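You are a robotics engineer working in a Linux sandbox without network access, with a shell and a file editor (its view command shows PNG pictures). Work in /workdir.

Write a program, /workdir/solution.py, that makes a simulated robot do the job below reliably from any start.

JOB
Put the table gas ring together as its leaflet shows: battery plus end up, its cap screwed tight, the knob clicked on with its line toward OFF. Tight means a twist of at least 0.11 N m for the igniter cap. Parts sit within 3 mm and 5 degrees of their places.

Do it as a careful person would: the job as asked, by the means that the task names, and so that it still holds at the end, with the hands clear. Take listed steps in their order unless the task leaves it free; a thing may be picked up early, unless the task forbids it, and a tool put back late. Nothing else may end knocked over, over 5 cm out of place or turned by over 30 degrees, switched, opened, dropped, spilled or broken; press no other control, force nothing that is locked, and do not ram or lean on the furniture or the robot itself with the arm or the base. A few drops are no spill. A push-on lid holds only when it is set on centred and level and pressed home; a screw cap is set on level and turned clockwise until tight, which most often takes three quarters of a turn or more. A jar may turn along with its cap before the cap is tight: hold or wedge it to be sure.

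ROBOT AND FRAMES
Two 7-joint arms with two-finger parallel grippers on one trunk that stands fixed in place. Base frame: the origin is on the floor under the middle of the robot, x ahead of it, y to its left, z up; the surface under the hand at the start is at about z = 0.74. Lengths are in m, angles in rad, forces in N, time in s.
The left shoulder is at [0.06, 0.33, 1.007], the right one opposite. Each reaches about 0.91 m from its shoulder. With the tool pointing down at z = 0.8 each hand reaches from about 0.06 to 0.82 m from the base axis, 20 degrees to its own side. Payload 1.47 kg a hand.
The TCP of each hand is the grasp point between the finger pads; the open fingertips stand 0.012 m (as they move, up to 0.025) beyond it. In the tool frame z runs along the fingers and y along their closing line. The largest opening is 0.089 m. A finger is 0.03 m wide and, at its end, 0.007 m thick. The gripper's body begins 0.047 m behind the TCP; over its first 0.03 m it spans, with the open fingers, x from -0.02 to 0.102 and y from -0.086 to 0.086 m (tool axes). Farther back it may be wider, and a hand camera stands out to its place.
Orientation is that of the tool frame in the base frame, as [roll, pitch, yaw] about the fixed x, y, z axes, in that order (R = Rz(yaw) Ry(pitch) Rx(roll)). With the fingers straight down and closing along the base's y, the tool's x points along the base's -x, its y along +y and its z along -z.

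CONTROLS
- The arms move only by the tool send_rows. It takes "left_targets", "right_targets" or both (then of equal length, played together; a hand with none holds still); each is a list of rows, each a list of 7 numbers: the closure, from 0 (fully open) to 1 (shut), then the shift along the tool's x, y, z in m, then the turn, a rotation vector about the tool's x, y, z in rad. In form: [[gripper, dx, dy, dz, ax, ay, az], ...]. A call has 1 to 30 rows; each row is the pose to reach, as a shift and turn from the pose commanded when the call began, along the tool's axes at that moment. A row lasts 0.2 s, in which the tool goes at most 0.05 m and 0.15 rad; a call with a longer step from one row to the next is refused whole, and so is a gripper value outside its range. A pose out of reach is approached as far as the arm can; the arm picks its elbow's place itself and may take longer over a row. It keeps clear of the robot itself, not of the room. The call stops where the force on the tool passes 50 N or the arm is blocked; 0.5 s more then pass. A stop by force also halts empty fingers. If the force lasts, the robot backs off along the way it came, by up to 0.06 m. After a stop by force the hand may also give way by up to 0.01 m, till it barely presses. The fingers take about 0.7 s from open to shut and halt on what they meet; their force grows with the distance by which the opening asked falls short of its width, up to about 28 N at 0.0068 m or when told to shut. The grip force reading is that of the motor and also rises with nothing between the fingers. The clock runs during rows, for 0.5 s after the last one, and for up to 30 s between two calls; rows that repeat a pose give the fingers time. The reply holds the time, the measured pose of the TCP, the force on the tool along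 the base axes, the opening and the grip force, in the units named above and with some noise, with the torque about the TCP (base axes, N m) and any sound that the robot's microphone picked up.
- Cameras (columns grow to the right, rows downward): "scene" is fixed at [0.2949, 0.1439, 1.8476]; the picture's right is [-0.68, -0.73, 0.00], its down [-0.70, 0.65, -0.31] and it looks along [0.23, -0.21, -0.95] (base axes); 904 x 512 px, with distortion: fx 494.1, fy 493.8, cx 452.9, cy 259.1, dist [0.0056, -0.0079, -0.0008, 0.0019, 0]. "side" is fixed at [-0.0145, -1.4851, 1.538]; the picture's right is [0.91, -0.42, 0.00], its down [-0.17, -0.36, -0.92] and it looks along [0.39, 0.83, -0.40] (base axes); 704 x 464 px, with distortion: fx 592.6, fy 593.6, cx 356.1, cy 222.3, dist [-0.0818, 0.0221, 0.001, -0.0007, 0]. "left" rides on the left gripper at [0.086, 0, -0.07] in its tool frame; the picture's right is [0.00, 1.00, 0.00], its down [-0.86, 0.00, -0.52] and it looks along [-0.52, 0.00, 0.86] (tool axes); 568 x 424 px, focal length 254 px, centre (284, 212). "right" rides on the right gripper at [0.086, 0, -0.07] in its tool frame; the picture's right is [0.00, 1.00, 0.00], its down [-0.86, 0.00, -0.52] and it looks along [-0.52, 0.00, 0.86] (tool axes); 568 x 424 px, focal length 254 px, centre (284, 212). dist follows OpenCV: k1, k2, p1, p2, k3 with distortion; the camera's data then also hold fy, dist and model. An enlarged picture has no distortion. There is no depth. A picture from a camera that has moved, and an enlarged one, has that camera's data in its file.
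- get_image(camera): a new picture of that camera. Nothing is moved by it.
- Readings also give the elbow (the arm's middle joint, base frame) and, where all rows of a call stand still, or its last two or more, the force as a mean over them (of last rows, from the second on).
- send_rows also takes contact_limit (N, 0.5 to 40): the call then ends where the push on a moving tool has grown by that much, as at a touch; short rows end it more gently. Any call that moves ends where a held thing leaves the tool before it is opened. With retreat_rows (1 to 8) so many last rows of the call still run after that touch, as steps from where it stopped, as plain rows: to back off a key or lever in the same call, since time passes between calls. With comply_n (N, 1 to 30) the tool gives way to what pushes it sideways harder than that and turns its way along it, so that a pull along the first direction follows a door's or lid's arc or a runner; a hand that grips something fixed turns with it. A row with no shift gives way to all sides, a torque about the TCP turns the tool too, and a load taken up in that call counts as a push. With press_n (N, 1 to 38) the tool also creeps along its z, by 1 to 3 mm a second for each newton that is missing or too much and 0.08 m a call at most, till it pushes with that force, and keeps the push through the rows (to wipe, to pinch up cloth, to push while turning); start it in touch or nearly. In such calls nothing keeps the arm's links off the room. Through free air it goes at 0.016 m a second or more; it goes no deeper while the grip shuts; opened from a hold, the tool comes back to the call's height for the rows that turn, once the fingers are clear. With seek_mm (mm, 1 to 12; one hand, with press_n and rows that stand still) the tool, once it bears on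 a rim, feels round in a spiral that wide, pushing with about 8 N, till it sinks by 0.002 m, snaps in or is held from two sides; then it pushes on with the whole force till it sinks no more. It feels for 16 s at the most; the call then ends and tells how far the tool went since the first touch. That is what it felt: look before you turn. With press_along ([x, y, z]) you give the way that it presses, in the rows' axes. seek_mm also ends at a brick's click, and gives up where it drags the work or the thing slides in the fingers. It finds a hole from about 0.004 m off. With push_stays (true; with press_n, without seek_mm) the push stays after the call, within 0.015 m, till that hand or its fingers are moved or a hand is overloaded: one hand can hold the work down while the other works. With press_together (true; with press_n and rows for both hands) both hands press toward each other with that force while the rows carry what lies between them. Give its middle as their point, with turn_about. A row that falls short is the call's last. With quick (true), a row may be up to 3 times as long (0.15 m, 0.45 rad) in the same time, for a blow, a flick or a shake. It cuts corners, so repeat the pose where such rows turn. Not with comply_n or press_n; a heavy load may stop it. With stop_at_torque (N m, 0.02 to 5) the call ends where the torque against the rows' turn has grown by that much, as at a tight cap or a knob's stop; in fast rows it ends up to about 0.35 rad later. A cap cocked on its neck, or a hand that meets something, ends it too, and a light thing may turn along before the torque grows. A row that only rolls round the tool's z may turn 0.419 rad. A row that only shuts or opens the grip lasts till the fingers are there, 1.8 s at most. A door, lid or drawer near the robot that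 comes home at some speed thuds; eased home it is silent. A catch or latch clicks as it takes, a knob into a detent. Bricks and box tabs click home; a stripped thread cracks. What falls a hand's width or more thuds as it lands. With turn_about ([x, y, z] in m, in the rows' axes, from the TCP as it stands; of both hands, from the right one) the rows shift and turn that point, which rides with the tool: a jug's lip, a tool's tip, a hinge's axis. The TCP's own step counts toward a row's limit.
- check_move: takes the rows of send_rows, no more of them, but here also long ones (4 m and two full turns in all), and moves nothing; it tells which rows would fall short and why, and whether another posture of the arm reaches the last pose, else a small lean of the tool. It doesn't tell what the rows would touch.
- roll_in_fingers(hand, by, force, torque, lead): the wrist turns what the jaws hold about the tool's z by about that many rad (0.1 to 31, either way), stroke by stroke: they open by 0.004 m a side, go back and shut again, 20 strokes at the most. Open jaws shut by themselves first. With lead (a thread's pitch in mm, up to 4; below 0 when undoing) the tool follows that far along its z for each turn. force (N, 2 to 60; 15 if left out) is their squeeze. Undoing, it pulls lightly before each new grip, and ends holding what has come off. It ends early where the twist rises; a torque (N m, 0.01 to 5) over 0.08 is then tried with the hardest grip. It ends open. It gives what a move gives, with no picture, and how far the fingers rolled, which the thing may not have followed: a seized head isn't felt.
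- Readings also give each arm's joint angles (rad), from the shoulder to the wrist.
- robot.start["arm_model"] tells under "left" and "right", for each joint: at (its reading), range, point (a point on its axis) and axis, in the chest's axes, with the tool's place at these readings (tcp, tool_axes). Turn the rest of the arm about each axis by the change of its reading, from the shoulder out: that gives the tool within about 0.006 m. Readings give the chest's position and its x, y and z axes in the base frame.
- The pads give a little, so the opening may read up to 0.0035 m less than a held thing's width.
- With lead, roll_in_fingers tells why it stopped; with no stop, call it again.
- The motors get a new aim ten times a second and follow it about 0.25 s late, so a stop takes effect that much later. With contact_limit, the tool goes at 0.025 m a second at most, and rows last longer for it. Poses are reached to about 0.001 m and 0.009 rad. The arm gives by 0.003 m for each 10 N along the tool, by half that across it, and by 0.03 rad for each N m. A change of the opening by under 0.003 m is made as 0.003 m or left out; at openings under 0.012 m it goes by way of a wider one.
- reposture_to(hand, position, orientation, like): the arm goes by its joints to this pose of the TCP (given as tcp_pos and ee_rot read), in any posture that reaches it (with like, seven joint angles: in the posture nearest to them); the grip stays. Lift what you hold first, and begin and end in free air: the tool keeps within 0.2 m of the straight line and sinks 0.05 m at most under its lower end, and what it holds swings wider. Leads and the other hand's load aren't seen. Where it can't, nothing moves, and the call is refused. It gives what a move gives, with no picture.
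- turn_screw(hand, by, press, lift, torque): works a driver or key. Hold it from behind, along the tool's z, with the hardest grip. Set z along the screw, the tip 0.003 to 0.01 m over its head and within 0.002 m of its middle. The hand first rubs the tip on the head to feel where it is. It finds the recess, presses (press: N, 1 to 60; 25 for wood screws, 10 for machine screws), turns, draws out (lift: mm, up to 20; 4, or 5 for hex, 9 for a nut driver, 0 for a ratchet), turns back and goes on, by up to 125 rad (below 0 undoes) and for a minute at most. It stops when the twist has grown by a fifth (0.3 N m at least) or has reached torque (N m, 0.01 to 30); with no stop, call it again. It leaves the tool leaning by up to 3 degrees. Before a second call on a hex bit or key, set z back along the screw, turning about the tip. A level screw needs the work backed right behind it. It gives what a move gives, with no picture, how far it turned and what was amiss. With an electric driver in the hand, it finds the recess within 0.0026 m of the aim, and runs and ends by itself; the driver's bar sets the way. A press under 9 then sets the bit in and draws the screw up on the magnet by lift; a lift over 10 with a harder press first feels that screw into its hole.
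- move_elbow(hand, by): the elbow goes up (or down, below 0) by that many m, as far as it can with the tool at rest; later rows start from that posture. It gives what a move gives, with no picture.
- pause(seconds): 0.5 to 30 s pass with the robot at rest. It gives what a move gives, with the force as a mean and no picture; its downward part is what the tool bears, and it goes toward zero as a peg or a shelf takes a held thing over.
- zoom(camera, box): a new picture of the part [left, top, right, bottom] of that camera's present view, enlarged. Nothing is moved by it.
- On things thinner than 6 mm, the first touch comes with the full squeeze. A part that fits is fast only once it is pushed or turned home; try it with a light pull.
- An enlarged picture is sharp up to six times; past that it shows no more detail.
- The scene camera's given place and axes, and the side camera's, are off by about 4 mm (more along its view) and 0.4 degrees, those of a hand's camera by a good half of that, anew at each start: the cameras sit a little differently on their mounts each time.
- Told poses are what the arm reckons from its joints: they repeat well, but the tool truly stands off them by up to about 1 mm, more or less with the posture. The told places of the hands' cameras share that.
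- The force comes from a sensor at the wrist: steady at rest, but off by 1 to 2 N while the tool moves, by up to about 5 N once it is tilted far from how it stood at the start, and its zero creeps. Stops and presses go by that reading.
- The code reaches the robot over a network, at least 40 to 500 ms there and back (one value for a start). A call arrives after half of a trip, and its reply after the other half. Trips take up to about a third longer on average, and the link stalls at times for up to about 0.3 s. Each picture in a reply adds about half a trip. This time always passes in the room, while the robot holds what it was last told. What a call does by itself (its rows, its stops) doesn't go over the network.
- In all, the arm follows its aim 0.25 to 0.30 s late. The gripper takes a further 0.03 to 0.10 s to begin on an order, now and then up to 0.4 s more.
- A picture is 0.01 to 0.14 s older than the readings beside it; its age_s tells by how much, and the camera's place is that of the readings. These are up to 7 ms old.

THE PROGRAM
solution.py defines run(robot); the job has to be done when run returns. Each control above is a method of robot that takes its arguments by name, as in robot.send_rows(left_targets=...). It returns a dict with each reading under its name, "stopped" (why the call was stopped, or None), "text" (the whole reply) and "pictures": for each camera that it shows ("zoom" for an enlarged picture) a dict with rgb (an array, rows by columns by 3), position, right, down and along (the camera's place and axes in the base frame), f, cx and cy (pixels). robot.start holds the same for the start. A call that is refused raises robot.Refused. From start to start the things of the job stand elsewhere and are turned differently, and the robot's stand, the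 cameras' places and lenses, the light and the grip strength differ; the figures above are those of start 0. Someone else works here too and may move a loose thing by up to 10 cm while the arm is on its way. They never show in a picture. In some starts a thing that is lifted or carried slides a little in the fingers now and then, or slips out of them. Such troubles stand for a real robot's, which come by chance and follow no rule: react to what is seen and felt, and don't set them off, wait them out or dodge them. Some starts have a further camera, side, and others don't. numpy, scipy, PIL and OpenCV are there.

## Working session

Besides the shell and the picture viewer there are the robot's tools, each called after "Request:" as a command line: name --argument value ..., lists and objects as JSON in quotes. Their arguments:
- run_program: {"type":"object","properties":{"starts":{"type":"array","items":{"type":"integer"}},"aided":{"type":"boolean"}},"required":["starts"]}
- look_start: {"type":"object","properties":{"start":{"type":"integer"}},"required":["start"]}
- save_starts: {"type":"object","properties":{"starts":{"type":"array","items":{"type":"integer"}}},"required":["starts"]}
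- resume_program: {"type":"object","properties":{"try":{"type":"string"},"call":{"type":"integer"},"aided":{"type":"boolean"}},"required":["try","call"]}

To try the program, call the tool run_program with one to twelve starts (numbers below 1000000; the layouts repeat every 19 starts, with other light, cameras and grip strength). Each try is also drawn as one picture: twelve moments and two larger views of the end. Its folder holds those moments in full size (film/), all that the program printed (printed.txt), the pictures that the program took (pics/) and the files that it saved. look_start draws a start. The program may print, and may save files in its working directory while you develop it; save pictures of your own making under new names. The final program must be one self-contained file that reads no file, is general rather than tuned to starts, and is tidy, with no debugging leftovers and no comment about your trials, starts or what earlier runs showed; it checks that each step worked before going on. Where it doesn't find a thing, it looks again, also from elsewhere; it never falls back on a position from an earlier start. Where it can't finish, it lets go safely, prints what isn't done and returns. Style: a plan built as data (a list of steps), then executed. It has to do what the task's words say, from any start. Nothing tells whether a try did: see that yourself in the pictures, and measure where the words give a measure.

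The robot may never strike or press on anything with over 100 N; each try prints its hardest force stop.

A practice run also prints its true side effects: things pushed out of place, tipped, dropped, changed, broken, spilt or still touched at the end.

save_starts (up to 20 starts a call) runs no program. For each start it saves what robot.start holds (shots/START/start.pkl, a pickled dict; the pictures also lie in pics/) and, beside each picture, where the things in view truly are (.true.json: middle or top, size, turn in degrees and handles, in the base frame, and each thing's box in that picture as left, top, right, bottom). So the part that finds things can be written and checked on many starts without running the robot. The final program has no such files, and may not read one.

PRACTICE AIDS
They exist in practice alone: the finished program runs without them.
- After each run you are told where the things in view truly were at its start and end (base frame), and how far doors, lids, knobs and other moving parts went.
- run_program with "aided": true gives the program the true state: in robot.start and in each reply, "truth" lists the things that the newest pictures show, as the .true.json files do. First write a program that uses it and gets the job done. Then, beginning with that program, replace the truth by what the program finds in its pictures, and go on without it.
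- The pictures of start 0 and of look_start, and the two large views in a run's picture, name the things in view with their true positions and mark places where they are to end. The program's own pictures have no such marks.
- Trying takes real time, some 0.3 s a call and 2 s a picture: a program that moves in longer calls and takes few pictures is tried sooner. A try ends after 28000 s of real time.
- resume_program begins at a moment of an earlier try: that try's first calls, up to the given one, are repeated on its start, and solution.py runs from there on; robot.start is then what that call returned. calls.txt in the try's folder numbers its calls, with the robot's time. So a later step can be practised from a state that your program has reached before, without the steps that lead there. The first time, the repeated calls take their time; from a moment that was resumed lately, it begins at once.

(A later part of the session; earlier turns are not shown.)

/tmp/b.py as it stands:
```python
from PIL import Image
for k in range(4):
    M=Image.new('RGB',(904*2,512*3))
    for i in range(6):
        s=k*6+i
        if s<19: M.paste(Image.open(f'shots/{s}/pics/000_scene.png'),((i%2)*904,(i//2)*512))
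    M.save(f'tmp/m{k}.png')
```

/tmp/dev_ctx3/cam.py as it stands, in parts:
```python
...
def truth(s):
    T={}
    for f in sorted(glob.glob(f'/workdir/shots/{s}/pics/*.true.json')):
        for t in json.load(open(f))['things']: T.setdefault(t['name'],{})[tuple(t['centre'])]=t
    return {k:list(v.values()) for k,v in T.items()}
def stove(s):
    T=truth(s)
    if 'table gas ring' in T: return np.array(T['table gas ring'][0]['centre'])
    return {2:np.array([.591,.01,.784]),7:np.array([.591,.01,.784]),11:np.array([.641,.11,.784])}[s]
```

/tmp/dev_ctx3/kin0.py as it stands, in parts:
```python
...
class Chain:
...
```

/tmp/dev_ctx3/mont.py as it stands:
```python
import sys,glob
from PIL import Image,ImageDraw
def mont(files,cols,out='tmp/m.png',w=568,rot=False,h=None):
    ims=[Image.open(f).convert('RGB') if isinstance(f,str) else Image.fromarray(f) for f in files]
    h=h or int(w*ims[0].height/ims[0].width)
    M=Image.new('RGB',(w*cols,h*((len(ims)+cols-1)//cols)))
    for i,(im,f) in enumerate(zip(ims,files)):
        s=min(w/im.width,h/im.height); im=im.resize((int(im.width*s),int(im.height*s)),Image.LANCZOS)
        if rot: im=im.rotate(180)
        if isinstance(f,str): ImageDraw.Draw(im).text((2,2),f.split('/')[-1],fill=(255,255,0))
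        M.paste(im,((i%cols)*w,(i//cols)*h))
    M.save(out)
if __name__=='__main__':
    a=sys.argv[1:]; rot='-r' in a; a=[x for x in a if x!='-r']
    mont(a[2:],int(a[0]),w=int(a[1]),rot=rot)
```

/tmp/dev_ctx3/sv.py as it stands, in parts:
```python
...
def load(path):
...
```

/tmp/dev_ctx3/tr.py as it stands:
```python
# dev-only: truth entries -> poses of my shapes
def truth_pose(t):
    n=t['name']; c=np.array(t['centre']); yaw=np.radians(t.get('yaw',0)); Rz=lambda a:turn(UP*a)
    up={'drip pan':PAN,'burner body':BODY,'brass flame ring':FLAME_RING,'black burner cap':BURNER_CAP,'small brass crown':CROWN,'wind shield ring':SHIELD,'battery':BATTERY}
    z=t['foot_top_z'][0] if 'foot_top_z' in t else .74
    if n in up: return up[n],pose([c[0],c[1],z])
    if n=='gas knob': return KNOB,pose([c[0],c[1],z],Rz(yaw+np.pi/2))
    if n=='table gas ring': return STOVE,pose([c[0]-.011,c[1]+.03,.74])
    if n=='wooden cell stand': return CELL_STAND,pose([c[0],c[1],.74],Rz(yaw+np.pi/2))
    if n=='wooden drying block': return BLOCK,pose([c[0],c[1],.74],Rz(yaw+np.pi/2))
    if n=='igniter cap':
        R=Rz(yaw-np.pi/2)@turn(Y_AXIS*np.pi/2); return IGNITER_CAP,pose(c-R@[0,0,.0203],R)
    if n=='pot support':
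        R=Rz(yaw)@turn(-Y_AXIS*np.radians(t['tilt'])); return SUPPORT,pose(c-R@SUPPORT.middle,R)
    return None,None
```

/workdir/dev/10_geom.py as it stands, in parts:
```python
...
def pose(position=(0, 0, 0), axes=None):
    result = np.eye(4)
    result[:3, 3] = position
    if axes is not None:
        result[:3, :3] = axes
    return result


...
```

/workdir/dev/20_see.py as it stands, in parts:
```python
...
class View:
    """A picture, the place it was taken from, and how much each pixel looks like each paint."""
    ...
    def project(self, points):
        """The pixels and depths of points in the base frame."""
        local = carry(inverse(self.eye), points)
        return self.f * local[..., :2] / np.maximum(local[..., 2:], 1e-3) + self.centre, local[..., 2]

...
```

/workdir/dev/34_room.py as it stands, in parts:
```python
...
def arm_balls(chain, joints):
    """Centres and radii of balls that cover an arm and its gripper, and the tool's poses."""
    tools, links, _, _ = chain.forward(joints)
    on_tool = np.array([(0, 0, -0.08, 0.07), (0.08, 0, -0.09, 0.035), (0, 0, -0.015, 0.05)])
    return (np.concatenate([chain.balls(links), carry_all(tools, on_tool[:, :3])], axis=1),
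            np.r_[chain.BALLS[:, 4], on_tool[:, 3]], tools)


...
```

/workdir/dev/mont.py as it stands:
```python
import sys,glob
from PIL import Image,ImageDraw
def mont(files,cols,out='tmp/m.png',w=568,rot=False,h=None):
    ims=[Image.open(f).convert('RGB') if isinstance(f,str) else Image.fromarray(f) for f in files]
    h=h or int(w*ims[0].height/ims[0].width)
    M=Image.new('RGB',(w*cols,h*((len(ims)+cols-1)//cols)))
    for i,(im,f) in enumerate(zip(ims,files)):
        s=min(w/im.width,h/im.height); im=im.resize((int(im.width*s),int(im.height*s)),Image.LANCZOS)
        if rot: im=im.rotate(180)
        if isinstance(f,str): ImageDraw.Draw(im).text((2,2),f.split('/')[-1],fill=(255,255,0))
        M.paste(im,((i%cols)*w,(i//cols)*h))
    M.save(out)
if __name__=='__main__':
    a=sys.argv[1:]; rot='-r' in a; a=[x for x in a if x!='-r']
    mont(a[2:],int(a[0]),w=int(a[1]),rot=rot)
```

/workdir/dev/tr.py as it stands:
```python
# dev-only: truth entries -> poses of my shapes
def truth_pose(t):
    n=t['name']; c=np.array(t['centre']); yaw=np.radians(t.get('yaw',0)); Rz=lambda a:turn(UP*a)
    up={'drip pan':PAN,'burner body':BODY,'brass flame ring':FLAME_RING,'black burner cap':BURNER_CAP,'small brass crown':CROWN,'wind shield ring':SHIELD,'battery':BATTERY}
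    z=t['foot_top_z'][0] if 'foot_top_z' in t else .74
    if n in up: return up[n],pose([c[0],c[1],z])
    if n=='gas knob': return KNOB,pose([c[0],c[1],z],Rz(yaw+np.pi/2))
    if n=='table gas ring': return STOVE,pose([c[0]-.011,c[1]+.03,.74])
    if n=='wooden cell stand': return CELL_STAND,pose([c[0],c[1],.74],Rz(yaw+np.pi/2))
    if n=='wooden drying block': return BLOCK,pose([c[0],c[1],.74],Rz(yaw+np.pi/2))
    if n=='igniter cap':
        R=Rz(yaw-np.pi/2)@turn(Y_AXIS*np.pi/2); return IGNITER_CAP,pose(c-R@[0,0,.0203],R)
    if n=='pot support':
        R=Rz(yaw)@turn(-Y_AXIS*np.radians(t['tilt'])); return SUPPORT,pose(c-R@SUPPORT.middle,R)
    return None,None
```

View /workdir/runs/017_start2/pics/318_scene.png

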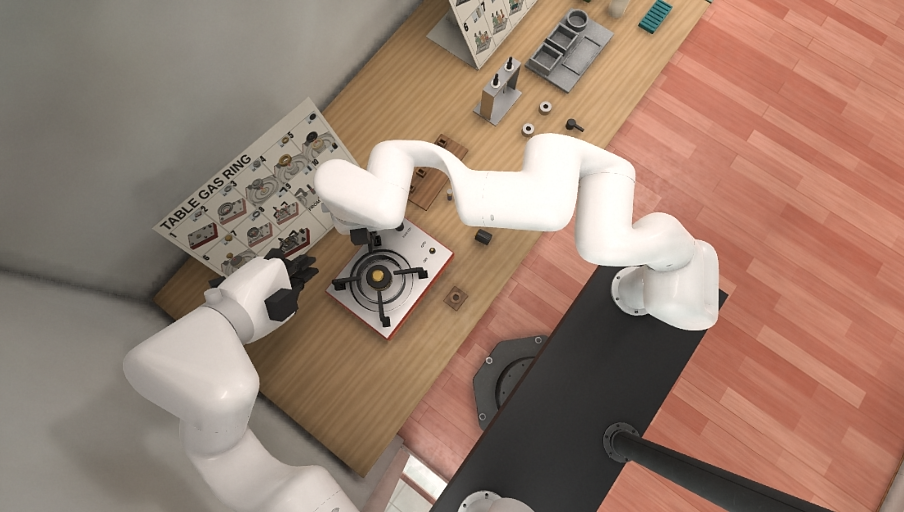

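View /workdir/runs/017_start2/pics/319_side.png

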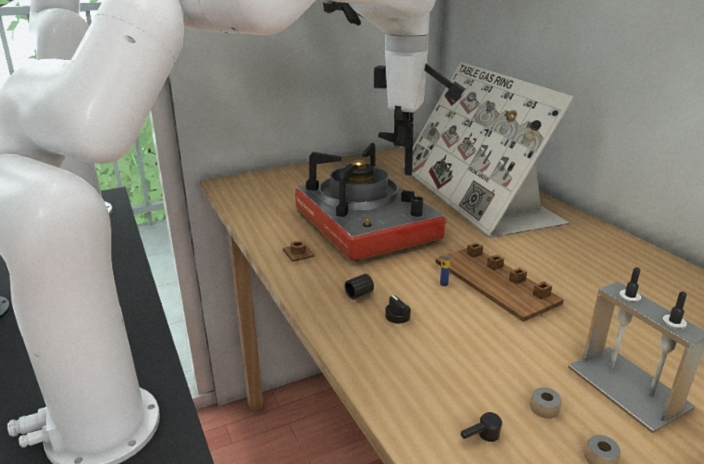

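```bash
cd /workdir && cat dev/dv.py dev/sv.py dev/rv.py; cat > tmp/o.py <<'E'
exec(open('dev/dv.py').read())
import json,pickle
from PIL import Image
S=pickle.load(open('shots/2/start.pkl','rb'))
J={'left':[-0.209,0.215,0.346,1.501,0.712,1.297,0.557],'right':[0.504,0.723,-0.028,1.103,0.017,1.318,1.264]}
out=[]
for nm in ('318_scene','319_side'):
    p=json.load(open(f'runs/017_start2/pics/{nm}.json')); print(p.keys())
    p['rgb']=np.array(Image.open(f'runs/017_start2/pics/{nm}.png').convert('RGB'))
    v=View(p,tone=np.zeros(3))
    lens=np.array([[v.f,0,v.centre[0]],[0,p['fy'],v.centre[1]],[0,0,1]])
    im=cv2.undistort(p['rgb'],lens,np.array(p['dist'])); im=cv2.resize(im,None,fx=2,fy=2)
    for h in J:
        ch=Chain(S['arm_model'][h],pose(S['chest position'],np.transpose(S['chest axes'])))
        c,r,_=arm_balls(ch,np.array(J[h])[None])
        px,d=v.project(c[0])
        for a,b,rr in zip(px,d,r): cv2.circle(im,(int(a[0]*2),int(a[1]*2)),int(2*v.f*rr/b),(255,0,0),1)
    for z in (0.74,1.0,1.2,1.3):
        px,d=v.project(np.array([[0.2,0.422,z],[0.95,0.422,z]])); cv2.line(im,tuple((px[0]*2).astype(int)),tuple((px[1]*2).astype(int)),(0,0,255),1)
    out.append(im)
Image.fromarray(out[0]).save('tmp/m.png')
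E
python3 tmp/o.py
```

```text
# dev-only: load the final-style modules plus helpers
import sys,glob,pickle,time,os; sys.path.insert(0,'/workdir/dev')
for _f in sorted(glob.glob('/workdir/dev/[0-9][0-9]_*.py')): exec(compile(open(_f).read(),_f,'exec'))
exec(open('/workdir/dev/tr.py').read())
from mont import mont
np.set_printoptions(precision=3,suppress=True,linewidth=170)
def rgb_of(v,gain=1.4): return (255*(np.clip(np.exp(v.light)-10,0,255)/255)**(1/gain)).astype(np.uint8)
def draw(v,thing,others=[],im=None):
    im=rgb_of(v) if im is None else im; t=v.trace(thing,others,2*MM)
    if t is None: return im
    ok=(t.strength*np.exp(-.5*(t.places/1.2)**2)).max(1)
    for u,w,o in zip(v.project(t.points)[0],t.weight,ok): cv2.circle(im,tuple(int(round(x*8)) for x in u),8 if w>.5 else 4,(0,255,0) if o>.35 else (255,0,255),-1,cv2.LINE_AA,3)
    return im
def paintpic(v):
    col={BLACK:(0,0,0),STEEL:(150,150,150),BRASS:(255,220,0),BLUE:(0,0,255),RED:(255,0,0),WOOD:(140,80,30),TABLE:(120,220,160)}
    w=np.stack([v.paints[k] for k in col],-1); return ((w@np.array(list(col.values()))+.05*np.array([255,0,255]))/(w.sum(-1,keepdims=True)+.05)).astype(np.uint8)
def tw(a,b): t=twist_between(a,b); return np.r_[t[:3]*1000,np.degrees(t[3:])].round(2)
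# dev-only: load a saved survey
exec(open('/workdir/dev/dv.py').read())
from cam import truth,stove
NAME={'drip pan':'drip pan','burner body':'burner body','brass flame ring':'flame ring','black burner cap':'black cap','small brass crown':'crown','wind shield ring':'wind shield','pot support':'pot support','battery':'battery','igniter cap':'igniter cap','gas knob':'knob','wooden cell stand':'cell stand','wooden drying block':'block','table gas ring':'gas ring'}
def truths(s):
    out=[]
    for n,l in truth(s%19).items():
        if n in NAME:
            for t in l:
                sh,at=truth_pose(t); out.append(Thing(sh,at,NAME[n]))
    return out
def load(path):
    d=pickle.load(open(path,'rb'))
    class S: start=d['start']
    R=Robot(S)
    views=[]
    for i,(n,p) in enumerate(d['pics'][:-1]):
        h=R.hands[i>=4]; views.append(View(p,h.tone,h.mount,.0888))
    views.append(View(d['pics'][-1][1],R.scene_tone))
    return R,views
# dev-only: replay recorded matches of a run
exec(open('/workdir/dev/dv.py').read())
import json
SH={n:k.shape for n,k in KINDS.items()}; SH.update({'block':BLOCK,'cell stand':CELL_STAND,'gas ring':STOVE})
def recs(run): return pickle.load(open(f'/workdir/runs/{run}/rec.pkl','rb'))
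def picture(run,i):
    f=[x for x in sorted(glob.glob(f'/workdir/runs/{run}/pics/*.png'),key=lambda x:int(os.path.basename(x).split('_')[0])) if not os.path.basename(x).startswith('000')][i]
    p=json.load(open(f[:-3]+'json')); p['rgb']=cv2.imread(f)[...,::-1].copy(); return p
def replay(run,r):
    T=lambda l:[Thing(SH[n],a,n) for n,a in l]
    return View(picture(run,r['pic']),r['tone'],r['mount'],r['gap']),Thing(SH[r['name']],r['at'],r['name']),T(r['others']),T(r['riders'])
def show(run,ids,cols=3):
    R=recs(run); ims=[]
    for i in ids:
        v,t,o,rd=replay(run,R[i]); ims.append(draw(v,t.moved(R[i]['found']),o+rd))
    mont(ims,cols,w=568)
if __name__=='__main__' and len(sys.argv)>2 and sys.argv[0].endswith('rv.py'): show(sys.argv[1],[int(a) for a in sys.argv[2:]])
dict_keys(['position', 'right', 'down', 'along', 'f', 'cx', 'cy', 'fy', 'dist', 'model', 'age_s'])
dict_keys(['position', 'right', 'down', 'along', 'f', 'cx', 'cy', 'fy', 'dist', 'model', 'age_s'])
```

View /workdir/tmp/m.png

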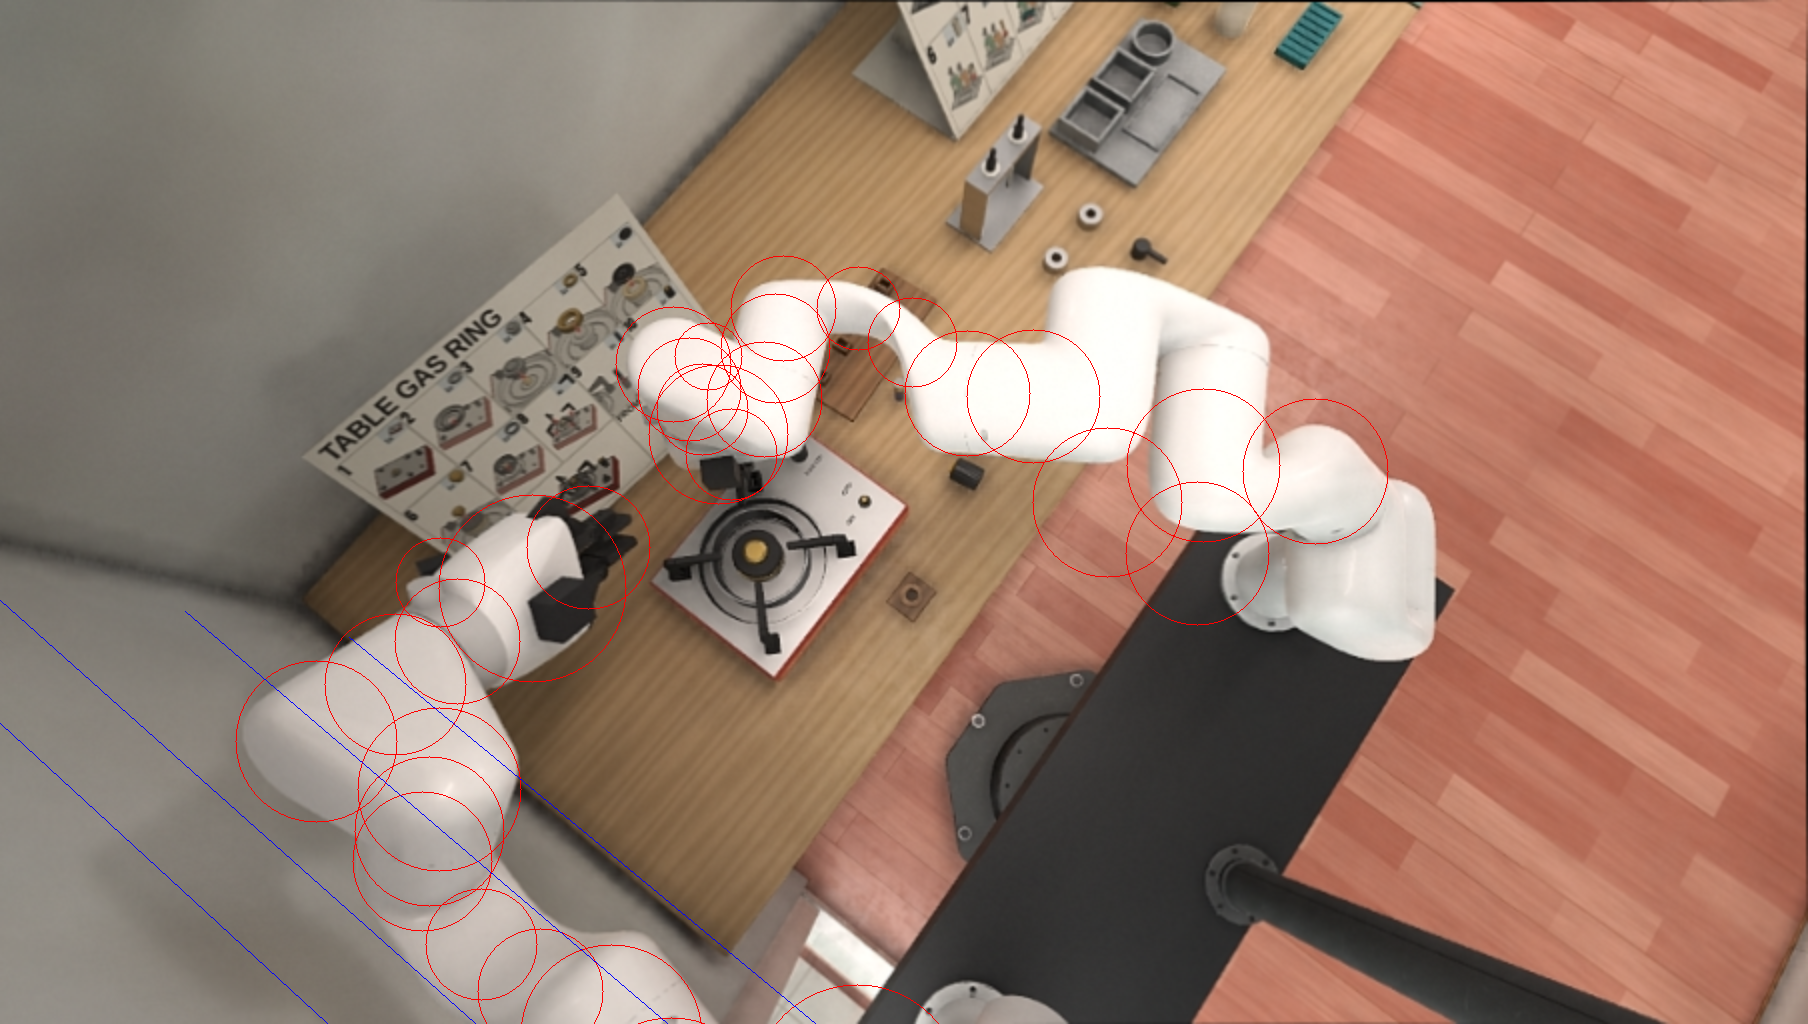

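```bash
cd /workdir && cat > tmp/o.py <<'E'
exec(open('dev/dv.py').read())
import json,pickle
from PIL import Image
NEW=np.array([
        (1, 0.0, 0.0, 0.0, 0.07), (1, 0.0, 0.0, 0.12, 0.055),
        (2, 0.0, 0.0, 0.2, 0.052), (2, 0.053, 0.0, 0.293, 0.055), (3, 0.053, 0.05, 0.293, 0.05), (3, 0.053, 0.09, 0.293, 0.052),
        (3, -0.025, 0.075, 0.36, 0.05), (3, -0.025, 0.0, 0.37, 0.052), (3, -0.025, 0.0, 0.42, 0.048), (3, -0.025, 0.0, 0.47, 0.048),
        (4, -0.025, 0.04, 0.52, 0.036), (4, -0.025, 0.068, 0.57, 0.034), (4, -0.025, 0.066, 0.635, 0.044),
        (5, -0.025, 0.03, 0.635, 0.045), (5, -0.025, -0.015, 0.635, 0.047), (5, -0.101, 0.0, 0.625, 0.047),
        (5, -0.101, 0.0, 0.68, 0.045), (5, -0.101, 0.0, 0.73, 0.043)])
Chain.BALLS=NEW
def over(p,S,J):
    v=View(p,tone=np.zeros(3))
    lens=np.array([[v.f,0,v.centre[0]],[0,p['fy'],v.centre[1]],[0,0,1]])
    im=cv2.undistort(p['rgb'],lens,np.array(p['dist'])); im=cv2.resize(im,None,fx=2,fy=2)
    for h in J:
        ch=Chain(S['arm_model'][h],pose(S['chest position'],np.transpose(S['chest axes'])))
        c,r,_=arm_balls(ch,np.array(J[h])[None])
        px,d=v.project(c[0])
        for a,b,rr in zip(px,d,r): cv2.circle(im,(int(a[0]*2),int(a[1]*2)),int(2*v.f*rr/b),(255,0,0),2)
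    return im
out=[]
S=pickle.load(open('shots/2/start.pkl','rb'))
J={'left':[-0.209,0.215,0.346,1.501,0.712,1.297,0.557],'right':[0.504,0.723,-0.028,1.103,0.017,1.318,1.264]}
p=json.load(open('runs/017_start2/pics/318_scene.json')); p['rgb']=np.array(Image.open('runs/017_start2/pics/318_scene.png').convert('RGB'))
out.append(over(p,S,J))
for s in (0,1,3,5,6):
    S=pickle.load(open(f'shots/{s}/start.pkl','rb'))
    out.append(over(S['pictures']['scene'],S,{h:S[h+'_joint angles'] for h in J}))
mont(out,2,w=950)
E
python3 tmp/o.py
```

```text
(no output)
```

View /workdir/tmp/m.png

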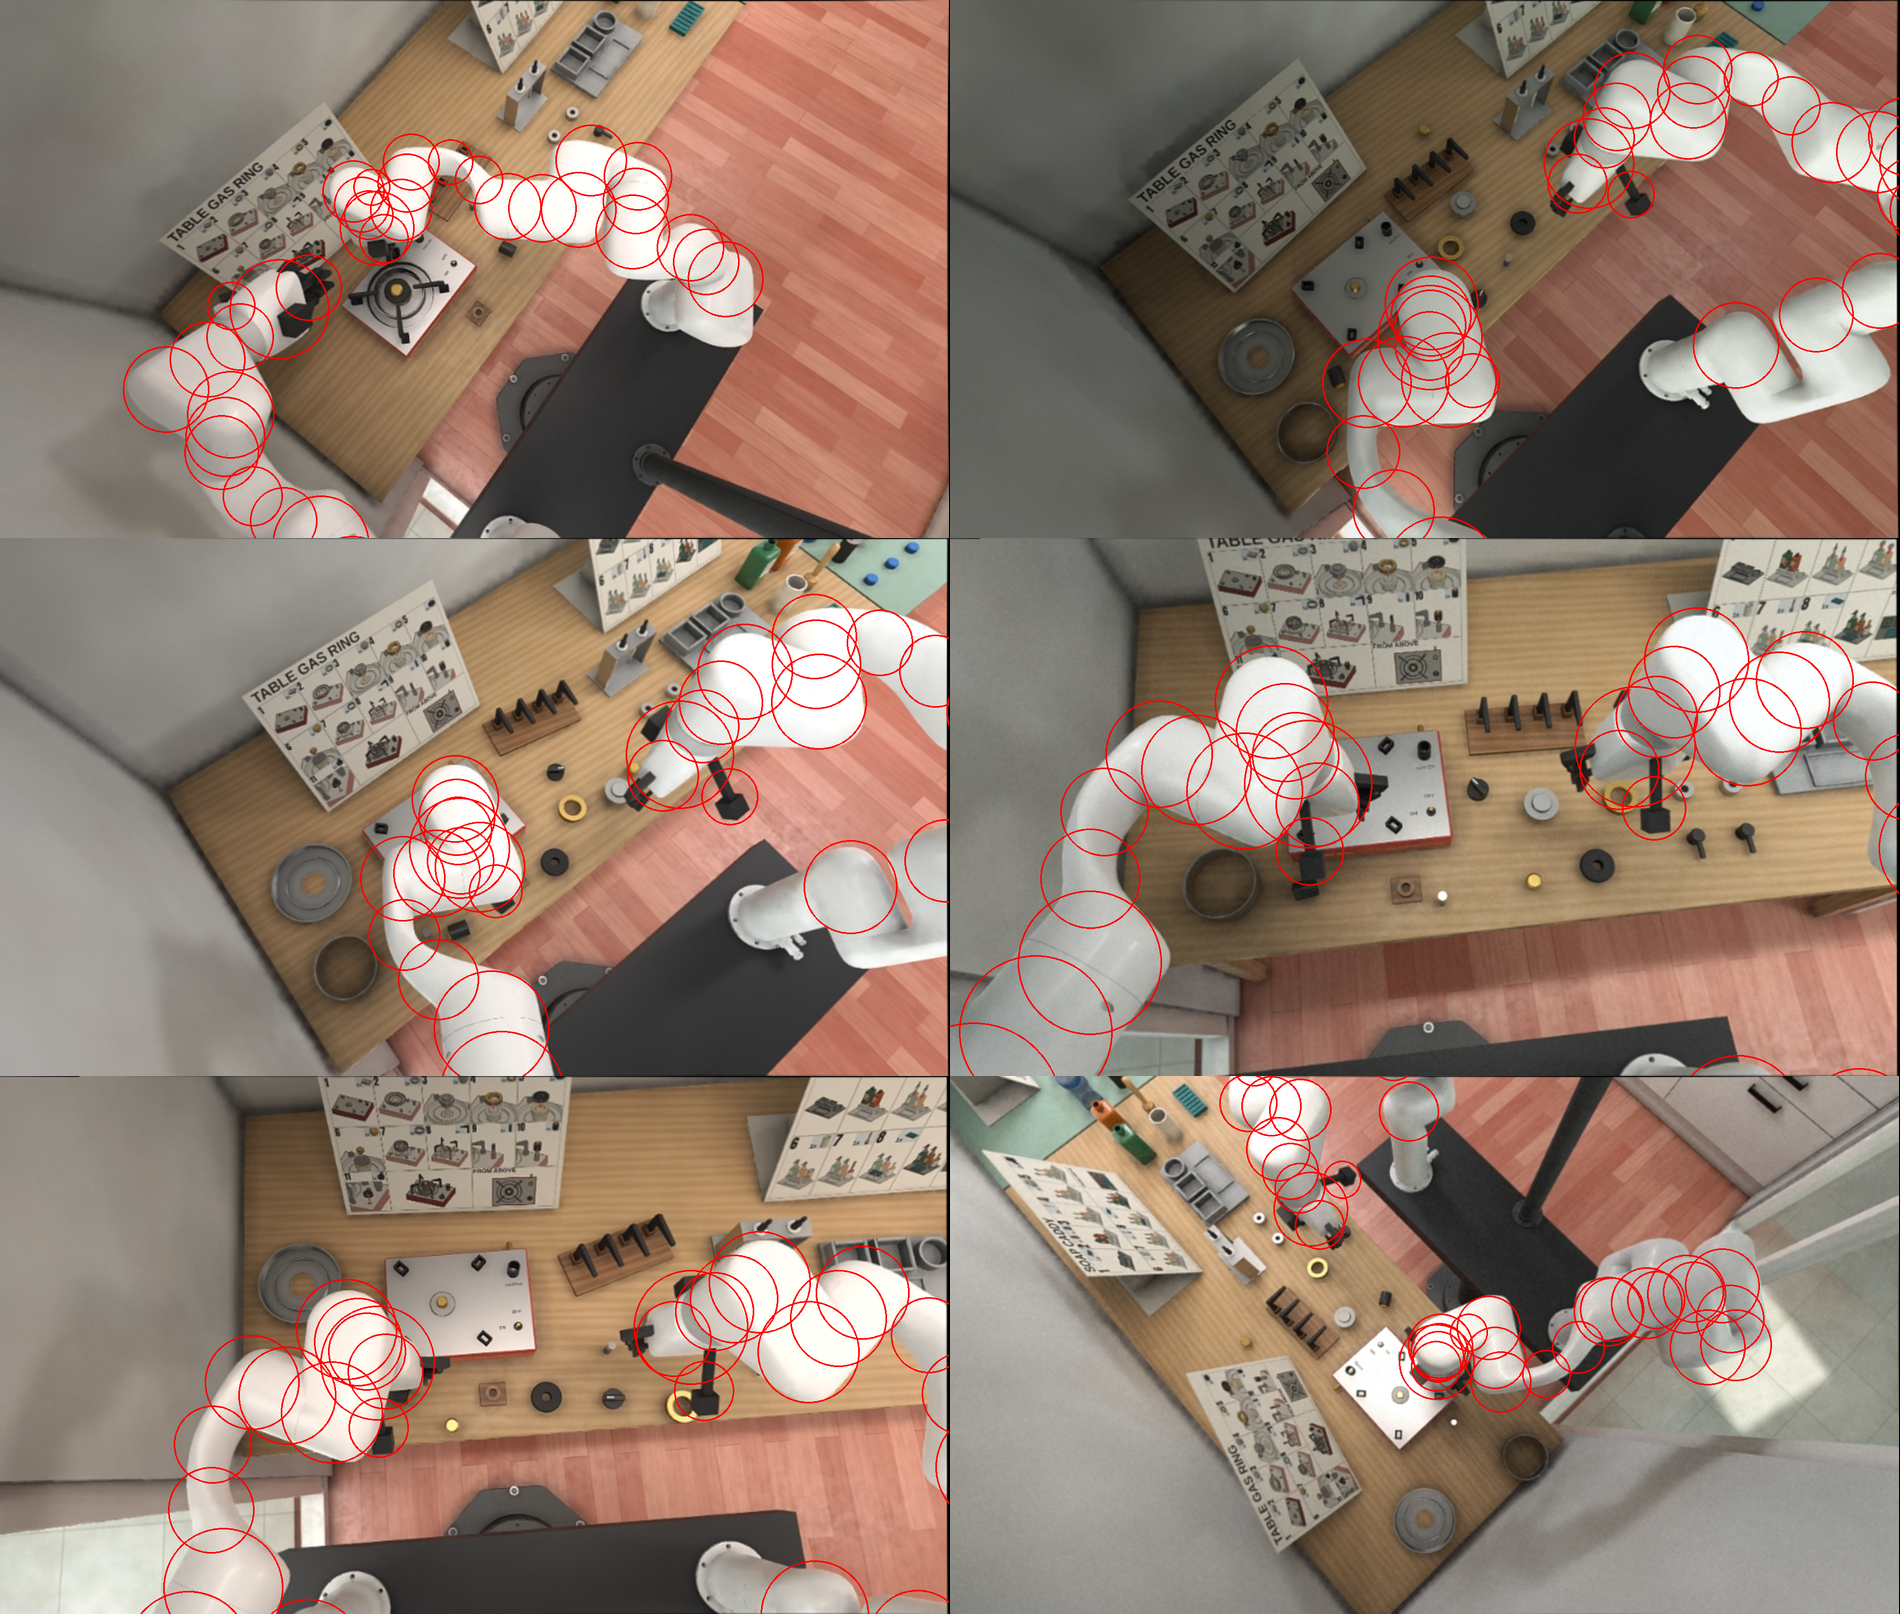

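```bash
cd /workdir && cat tmp/b.py; cat > tmp/o2.py <<'E'
exec(open('dev/dv.py').read())
from cam import truth,stove
out=[]
for s in (2,6,5,3,9,12):
    S=pickle.load(open(f'shots/{s}/start.pkl','rb'))
    st=stove(s); print(s,st, list(S['pictures']))
    p=S['pictures']['side' if 'side' in S['pictures'] and s in(2,9,12) else 'scene']
    v=View(p,tone=np.zeros(3))
    lens=np.array([[v.f,0,v.centre[0]],[0,p['fy'],v.centre[1]],[0,0,1]])
    im=cv2.undistort(p['rgb'],lens,np.array(p['dist'])); im=cv2.resize(im,None,fx=2,fy=2)
    c=truth(s)['table gas ring'][0]['centre']
    fr,w=c[0]-.261,c[1]+.42
    for dx,col in ((0,(255,0,0)),(-.05,(0,255,0)),(-.1,(0,0,255))):
        px,d=v.project(np.array([[fr+dx,w,0],[fr+dx,w,1.2]])); cv2.line(im,tuple((px[0]*2).astype(int)),tuple((px[1]*2).astype(int)),col,1)
    px,d=v.project(np.array([[fr-.6,w,0],[fr+.2,w,0]])); cv2.line(im,tuple((px[0]*2).astype(int)),tuple((px[1]*2).astype(int)),(255,255,0),1)
    out.append(im)
mont(out,2,w=950,h=600)
E
python3 tmp/o2.py
```

```text
exec(open('dev/sv.py').read())
ORDER=["drip pan","burner body","flame ring","black cap","crown","wind shield"]+["pot support"]*4+["battery","igniter cap","knob"]
SH={n:k.shape for n,k in KINDS.items()}; SH.update({'block':BLOCK,'cell stand':CELL_STAND})
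for s in map(int,sys.argv[1:]):
    class S: start=pickle.load(open(f'shots/{s}/start.pkl','rb'))
    R=Chooser(S); B=R.bench; at,loose,B.clutter=pickle.load(open(f'tmp/bench{s}.pkl','rb'))
    B.stove=B.stove.moved(at); B.loose=[Thing(SH[n],a,n) for n,a in loose]; out=[]; t0=time.time()
    for n in ORDER:
        for k in range(3):
            try: leg=R.choose(n)
            except Trouble as e: out.append(f'!!{n}'); break
            g=R.access(leg.hand,leg.goal.poses@leg.grip.tool,leg.grip.width+RELEASE,leg.goal.entry+.035,leg.goal.lean,B.relief(leg.part))
            tl=lambda t:int(round(np.degrees(np.arccos(-t[2,2].clip(-1,1)))))
            out.append(f"{n[:7]}{'' if leg.goal.final else '*'} {leg.hand.side[0]} {leg.cost:.1f}({leg.grip.cost:.1f},{leg.take.cost:.1f}) {tl(leg.take.tool)}/{tl(g.tool)}")
            B.loose.remove(leg.part); (B.fitted if leg.goal.final else B.loose).append(leg.part.moved(leg.goal.poses[0]))
            if leg.goal.final: break
    print(s,round(time.time()-t0),'; '.join(out))
2 [0.591 0.01  0.784] ['scene', 'right', 'left', 'side']Traceback (most recent call last):
  File "/workdir/tmp/o2.py", line 11, in <module>
    c=truth(s)['table gas ring'][0]['centre']
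      ~~~~~~~~^^^^^^^^^^^^^^^^^^
KeyError: 'table gas ring'
```

View /workdir/tmp/m.png

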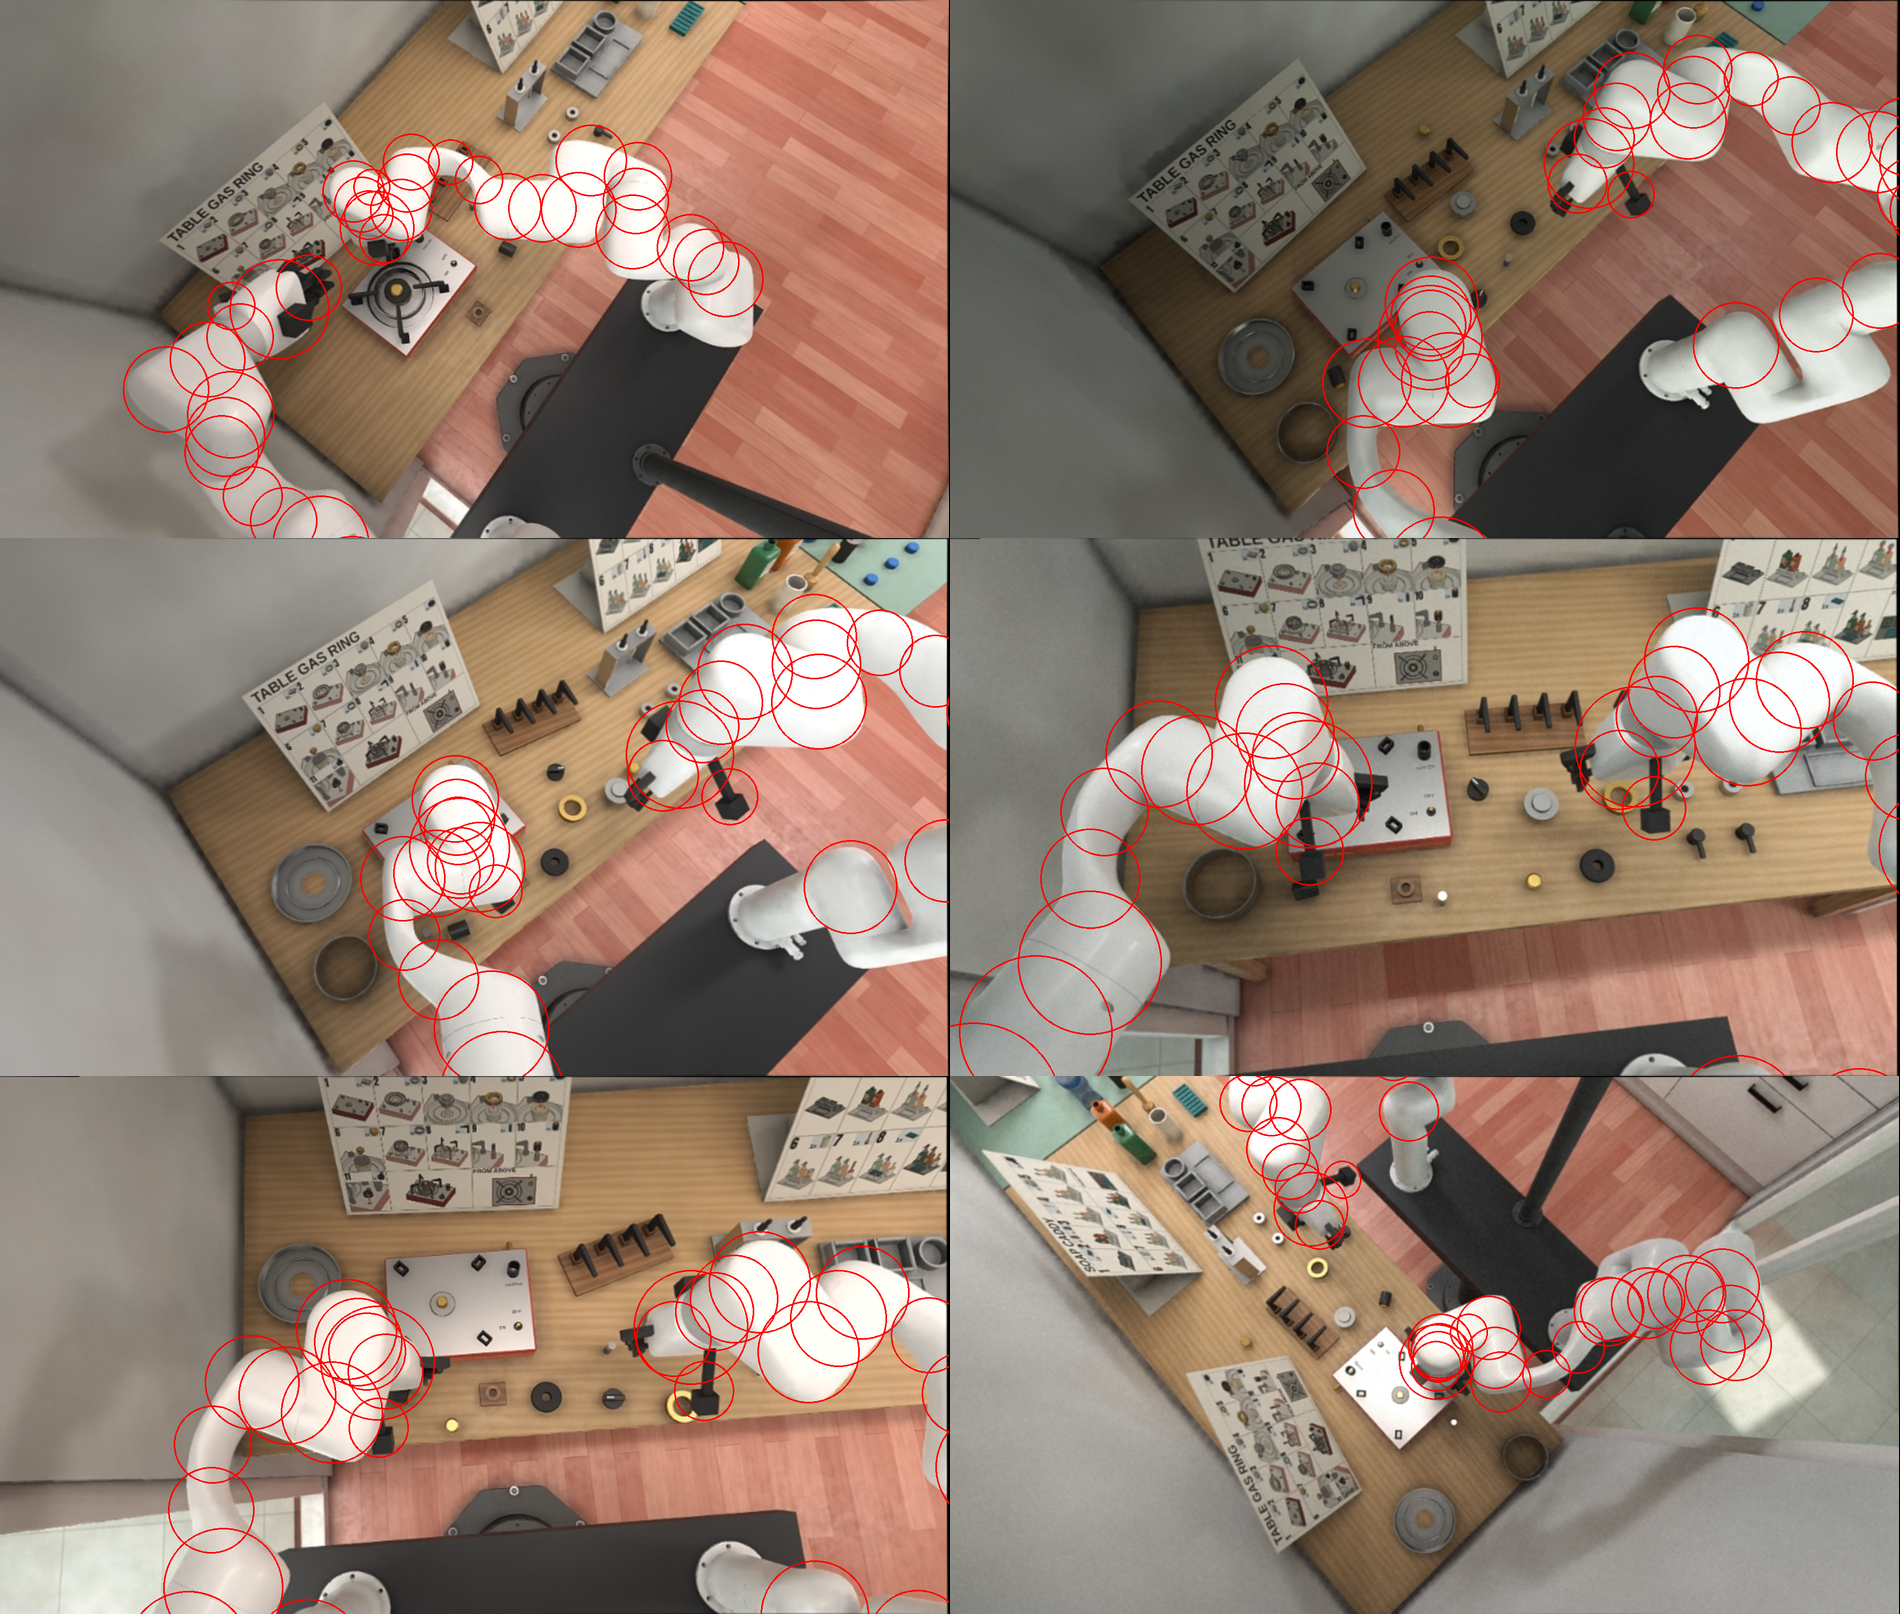

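```bash
cd /workdir && cat dev/cam.py dev/tr.py; sed -i "s/c=truth(s)\['table gas ring'\]\[0\]\['centre'\]/c=st/; s/mont(out,2,w=950,h=600)/mont(out[:4],2,w=760,h=480)/" tmp/o2.py && python3 tmp/o2.py
```

```text
import numpy as np,cv2,pickle,json,glob
def project(c,X):
    X=np.asarray(X,float); d=X-np.array(c['position'])
    z=d@np.array(c['along']); x=d@np.array(c['right'])/z; y=d@np.array(c['down'])/z
    if c.get('dist') is not None:
        k1,k2,p1,p2,k3=c['dist']; r2=x*x+y*y; k=1+k1*r2+k2*r2**2+k3*r2**3
        x,y=x*k+2*p1*x*y+p2*(r2+2*x*x),y*k+p1*(r2+2*y*y)+2*p2*x*y
    return np.stack([c['f']*x+c['cx'],c.get('fy',c['f'])*y+c['cy']],-1)
def rect(c,x0,x1,y0,y1,res,z=.74):
    xs=np.arange(x1,x0,-res); ys=np.arange(y1,y0,-res)
    X=np.stack([*np.meshgrid(xs,ys,indexing='ij'),np.full((len(xs),len(ys)),z)],-1)
    uv=project(c,X).astype(np.float32)-.5
    return cv2.remap(np.ascontiguousarray(c['rgb']),uv[...,0],uv[...,1],cv2.INTER_LINEAR)
def truth(s):
    T={}
    for f in sorted(glob.glob(f'/workdir/shots/{s}/pics/*.true.json')):
        for t in json.load(open(f))['things']: T.setdefault(t['name'],{})[tuple(t['centre'])]=t
    return {k:list(v.values()) for k,v in T.items()}
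def stove(s):
    T=truth(s)
    if 'table gas ring' in T: return np.array(T['table gas ring'][0]['centre'])
    return {2:np.array([.591,.01,.784]),7:np.array([.591,.01,.784]),11:np.array([.641,.11,.784])}[s]
# dev-only: truth entries -> poses of my shapes
def truth_pose(t):
    n=t['name']; c=np.array(t['centre']); yaw=np.radians(t.get('yaw',0)); Rz=lambda a:turn(UP*a)
    up={'drip pan':PAN,'burner body':BODY,'brass flame ring':FLAME_RING,'black burner cap':BURNER_CAP,'small brass crown':CROWN,'wind shield ring':SHIELD,'battery':BATTERY}
    z=t['foot_top_z'][0] if 'foot_top_z' in t else .74
    if n in up: return up[n],pose([c[0],c[1],z])
    if n=='gas knob': return KNOB,pose([c[0],c[1],z],Rz(yaw+np.pi/2))
    if n=='table gas ring': return STOVE,pose([c[0]-.011,c[1]+.03,.74])
    if n=='wooden cell stand': return CELL_STAND,pose([c[0],c[1],.74],Rz(yaw+np.pi/2))
    if n=='wooden drying block': return BLOCK,pose([c[0],c[1],.74],Rz(yaw+np.pi/2))
    if n=='igniter cap':
        R=Rz(yaw-np.pi/2)@turn(Y_AXIS*np.pi/2); return IGNITER_CAP,pose(c-R@[0,0,.0203],R)
    if n=='pot support':
        R=Rz(yaw)@turn(-Y_AXIS*np.radians(t['tilt'])); return SUPPORT,pose(c-R@SUPPORT.middle,R)
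    return None,None
2 [0.591 0.01  0.784] ['scene', 'right', 'left', 'side']
6 [0.541 0.11  0.784] ['scene', 'right', 'left', 'side']
5 [0.591 0.11  0.784] ['scene', 'right', 'left', 'side']
3 [0.591 0.06  0.784] ['scene', 'right', 'left', 'side']
9 [0.591 0.01  0.784] ['scene', 'right', 'left', 'side']
12 [0.541 0.11  0.784] ['scene', 'right', 'left', 'side']
```

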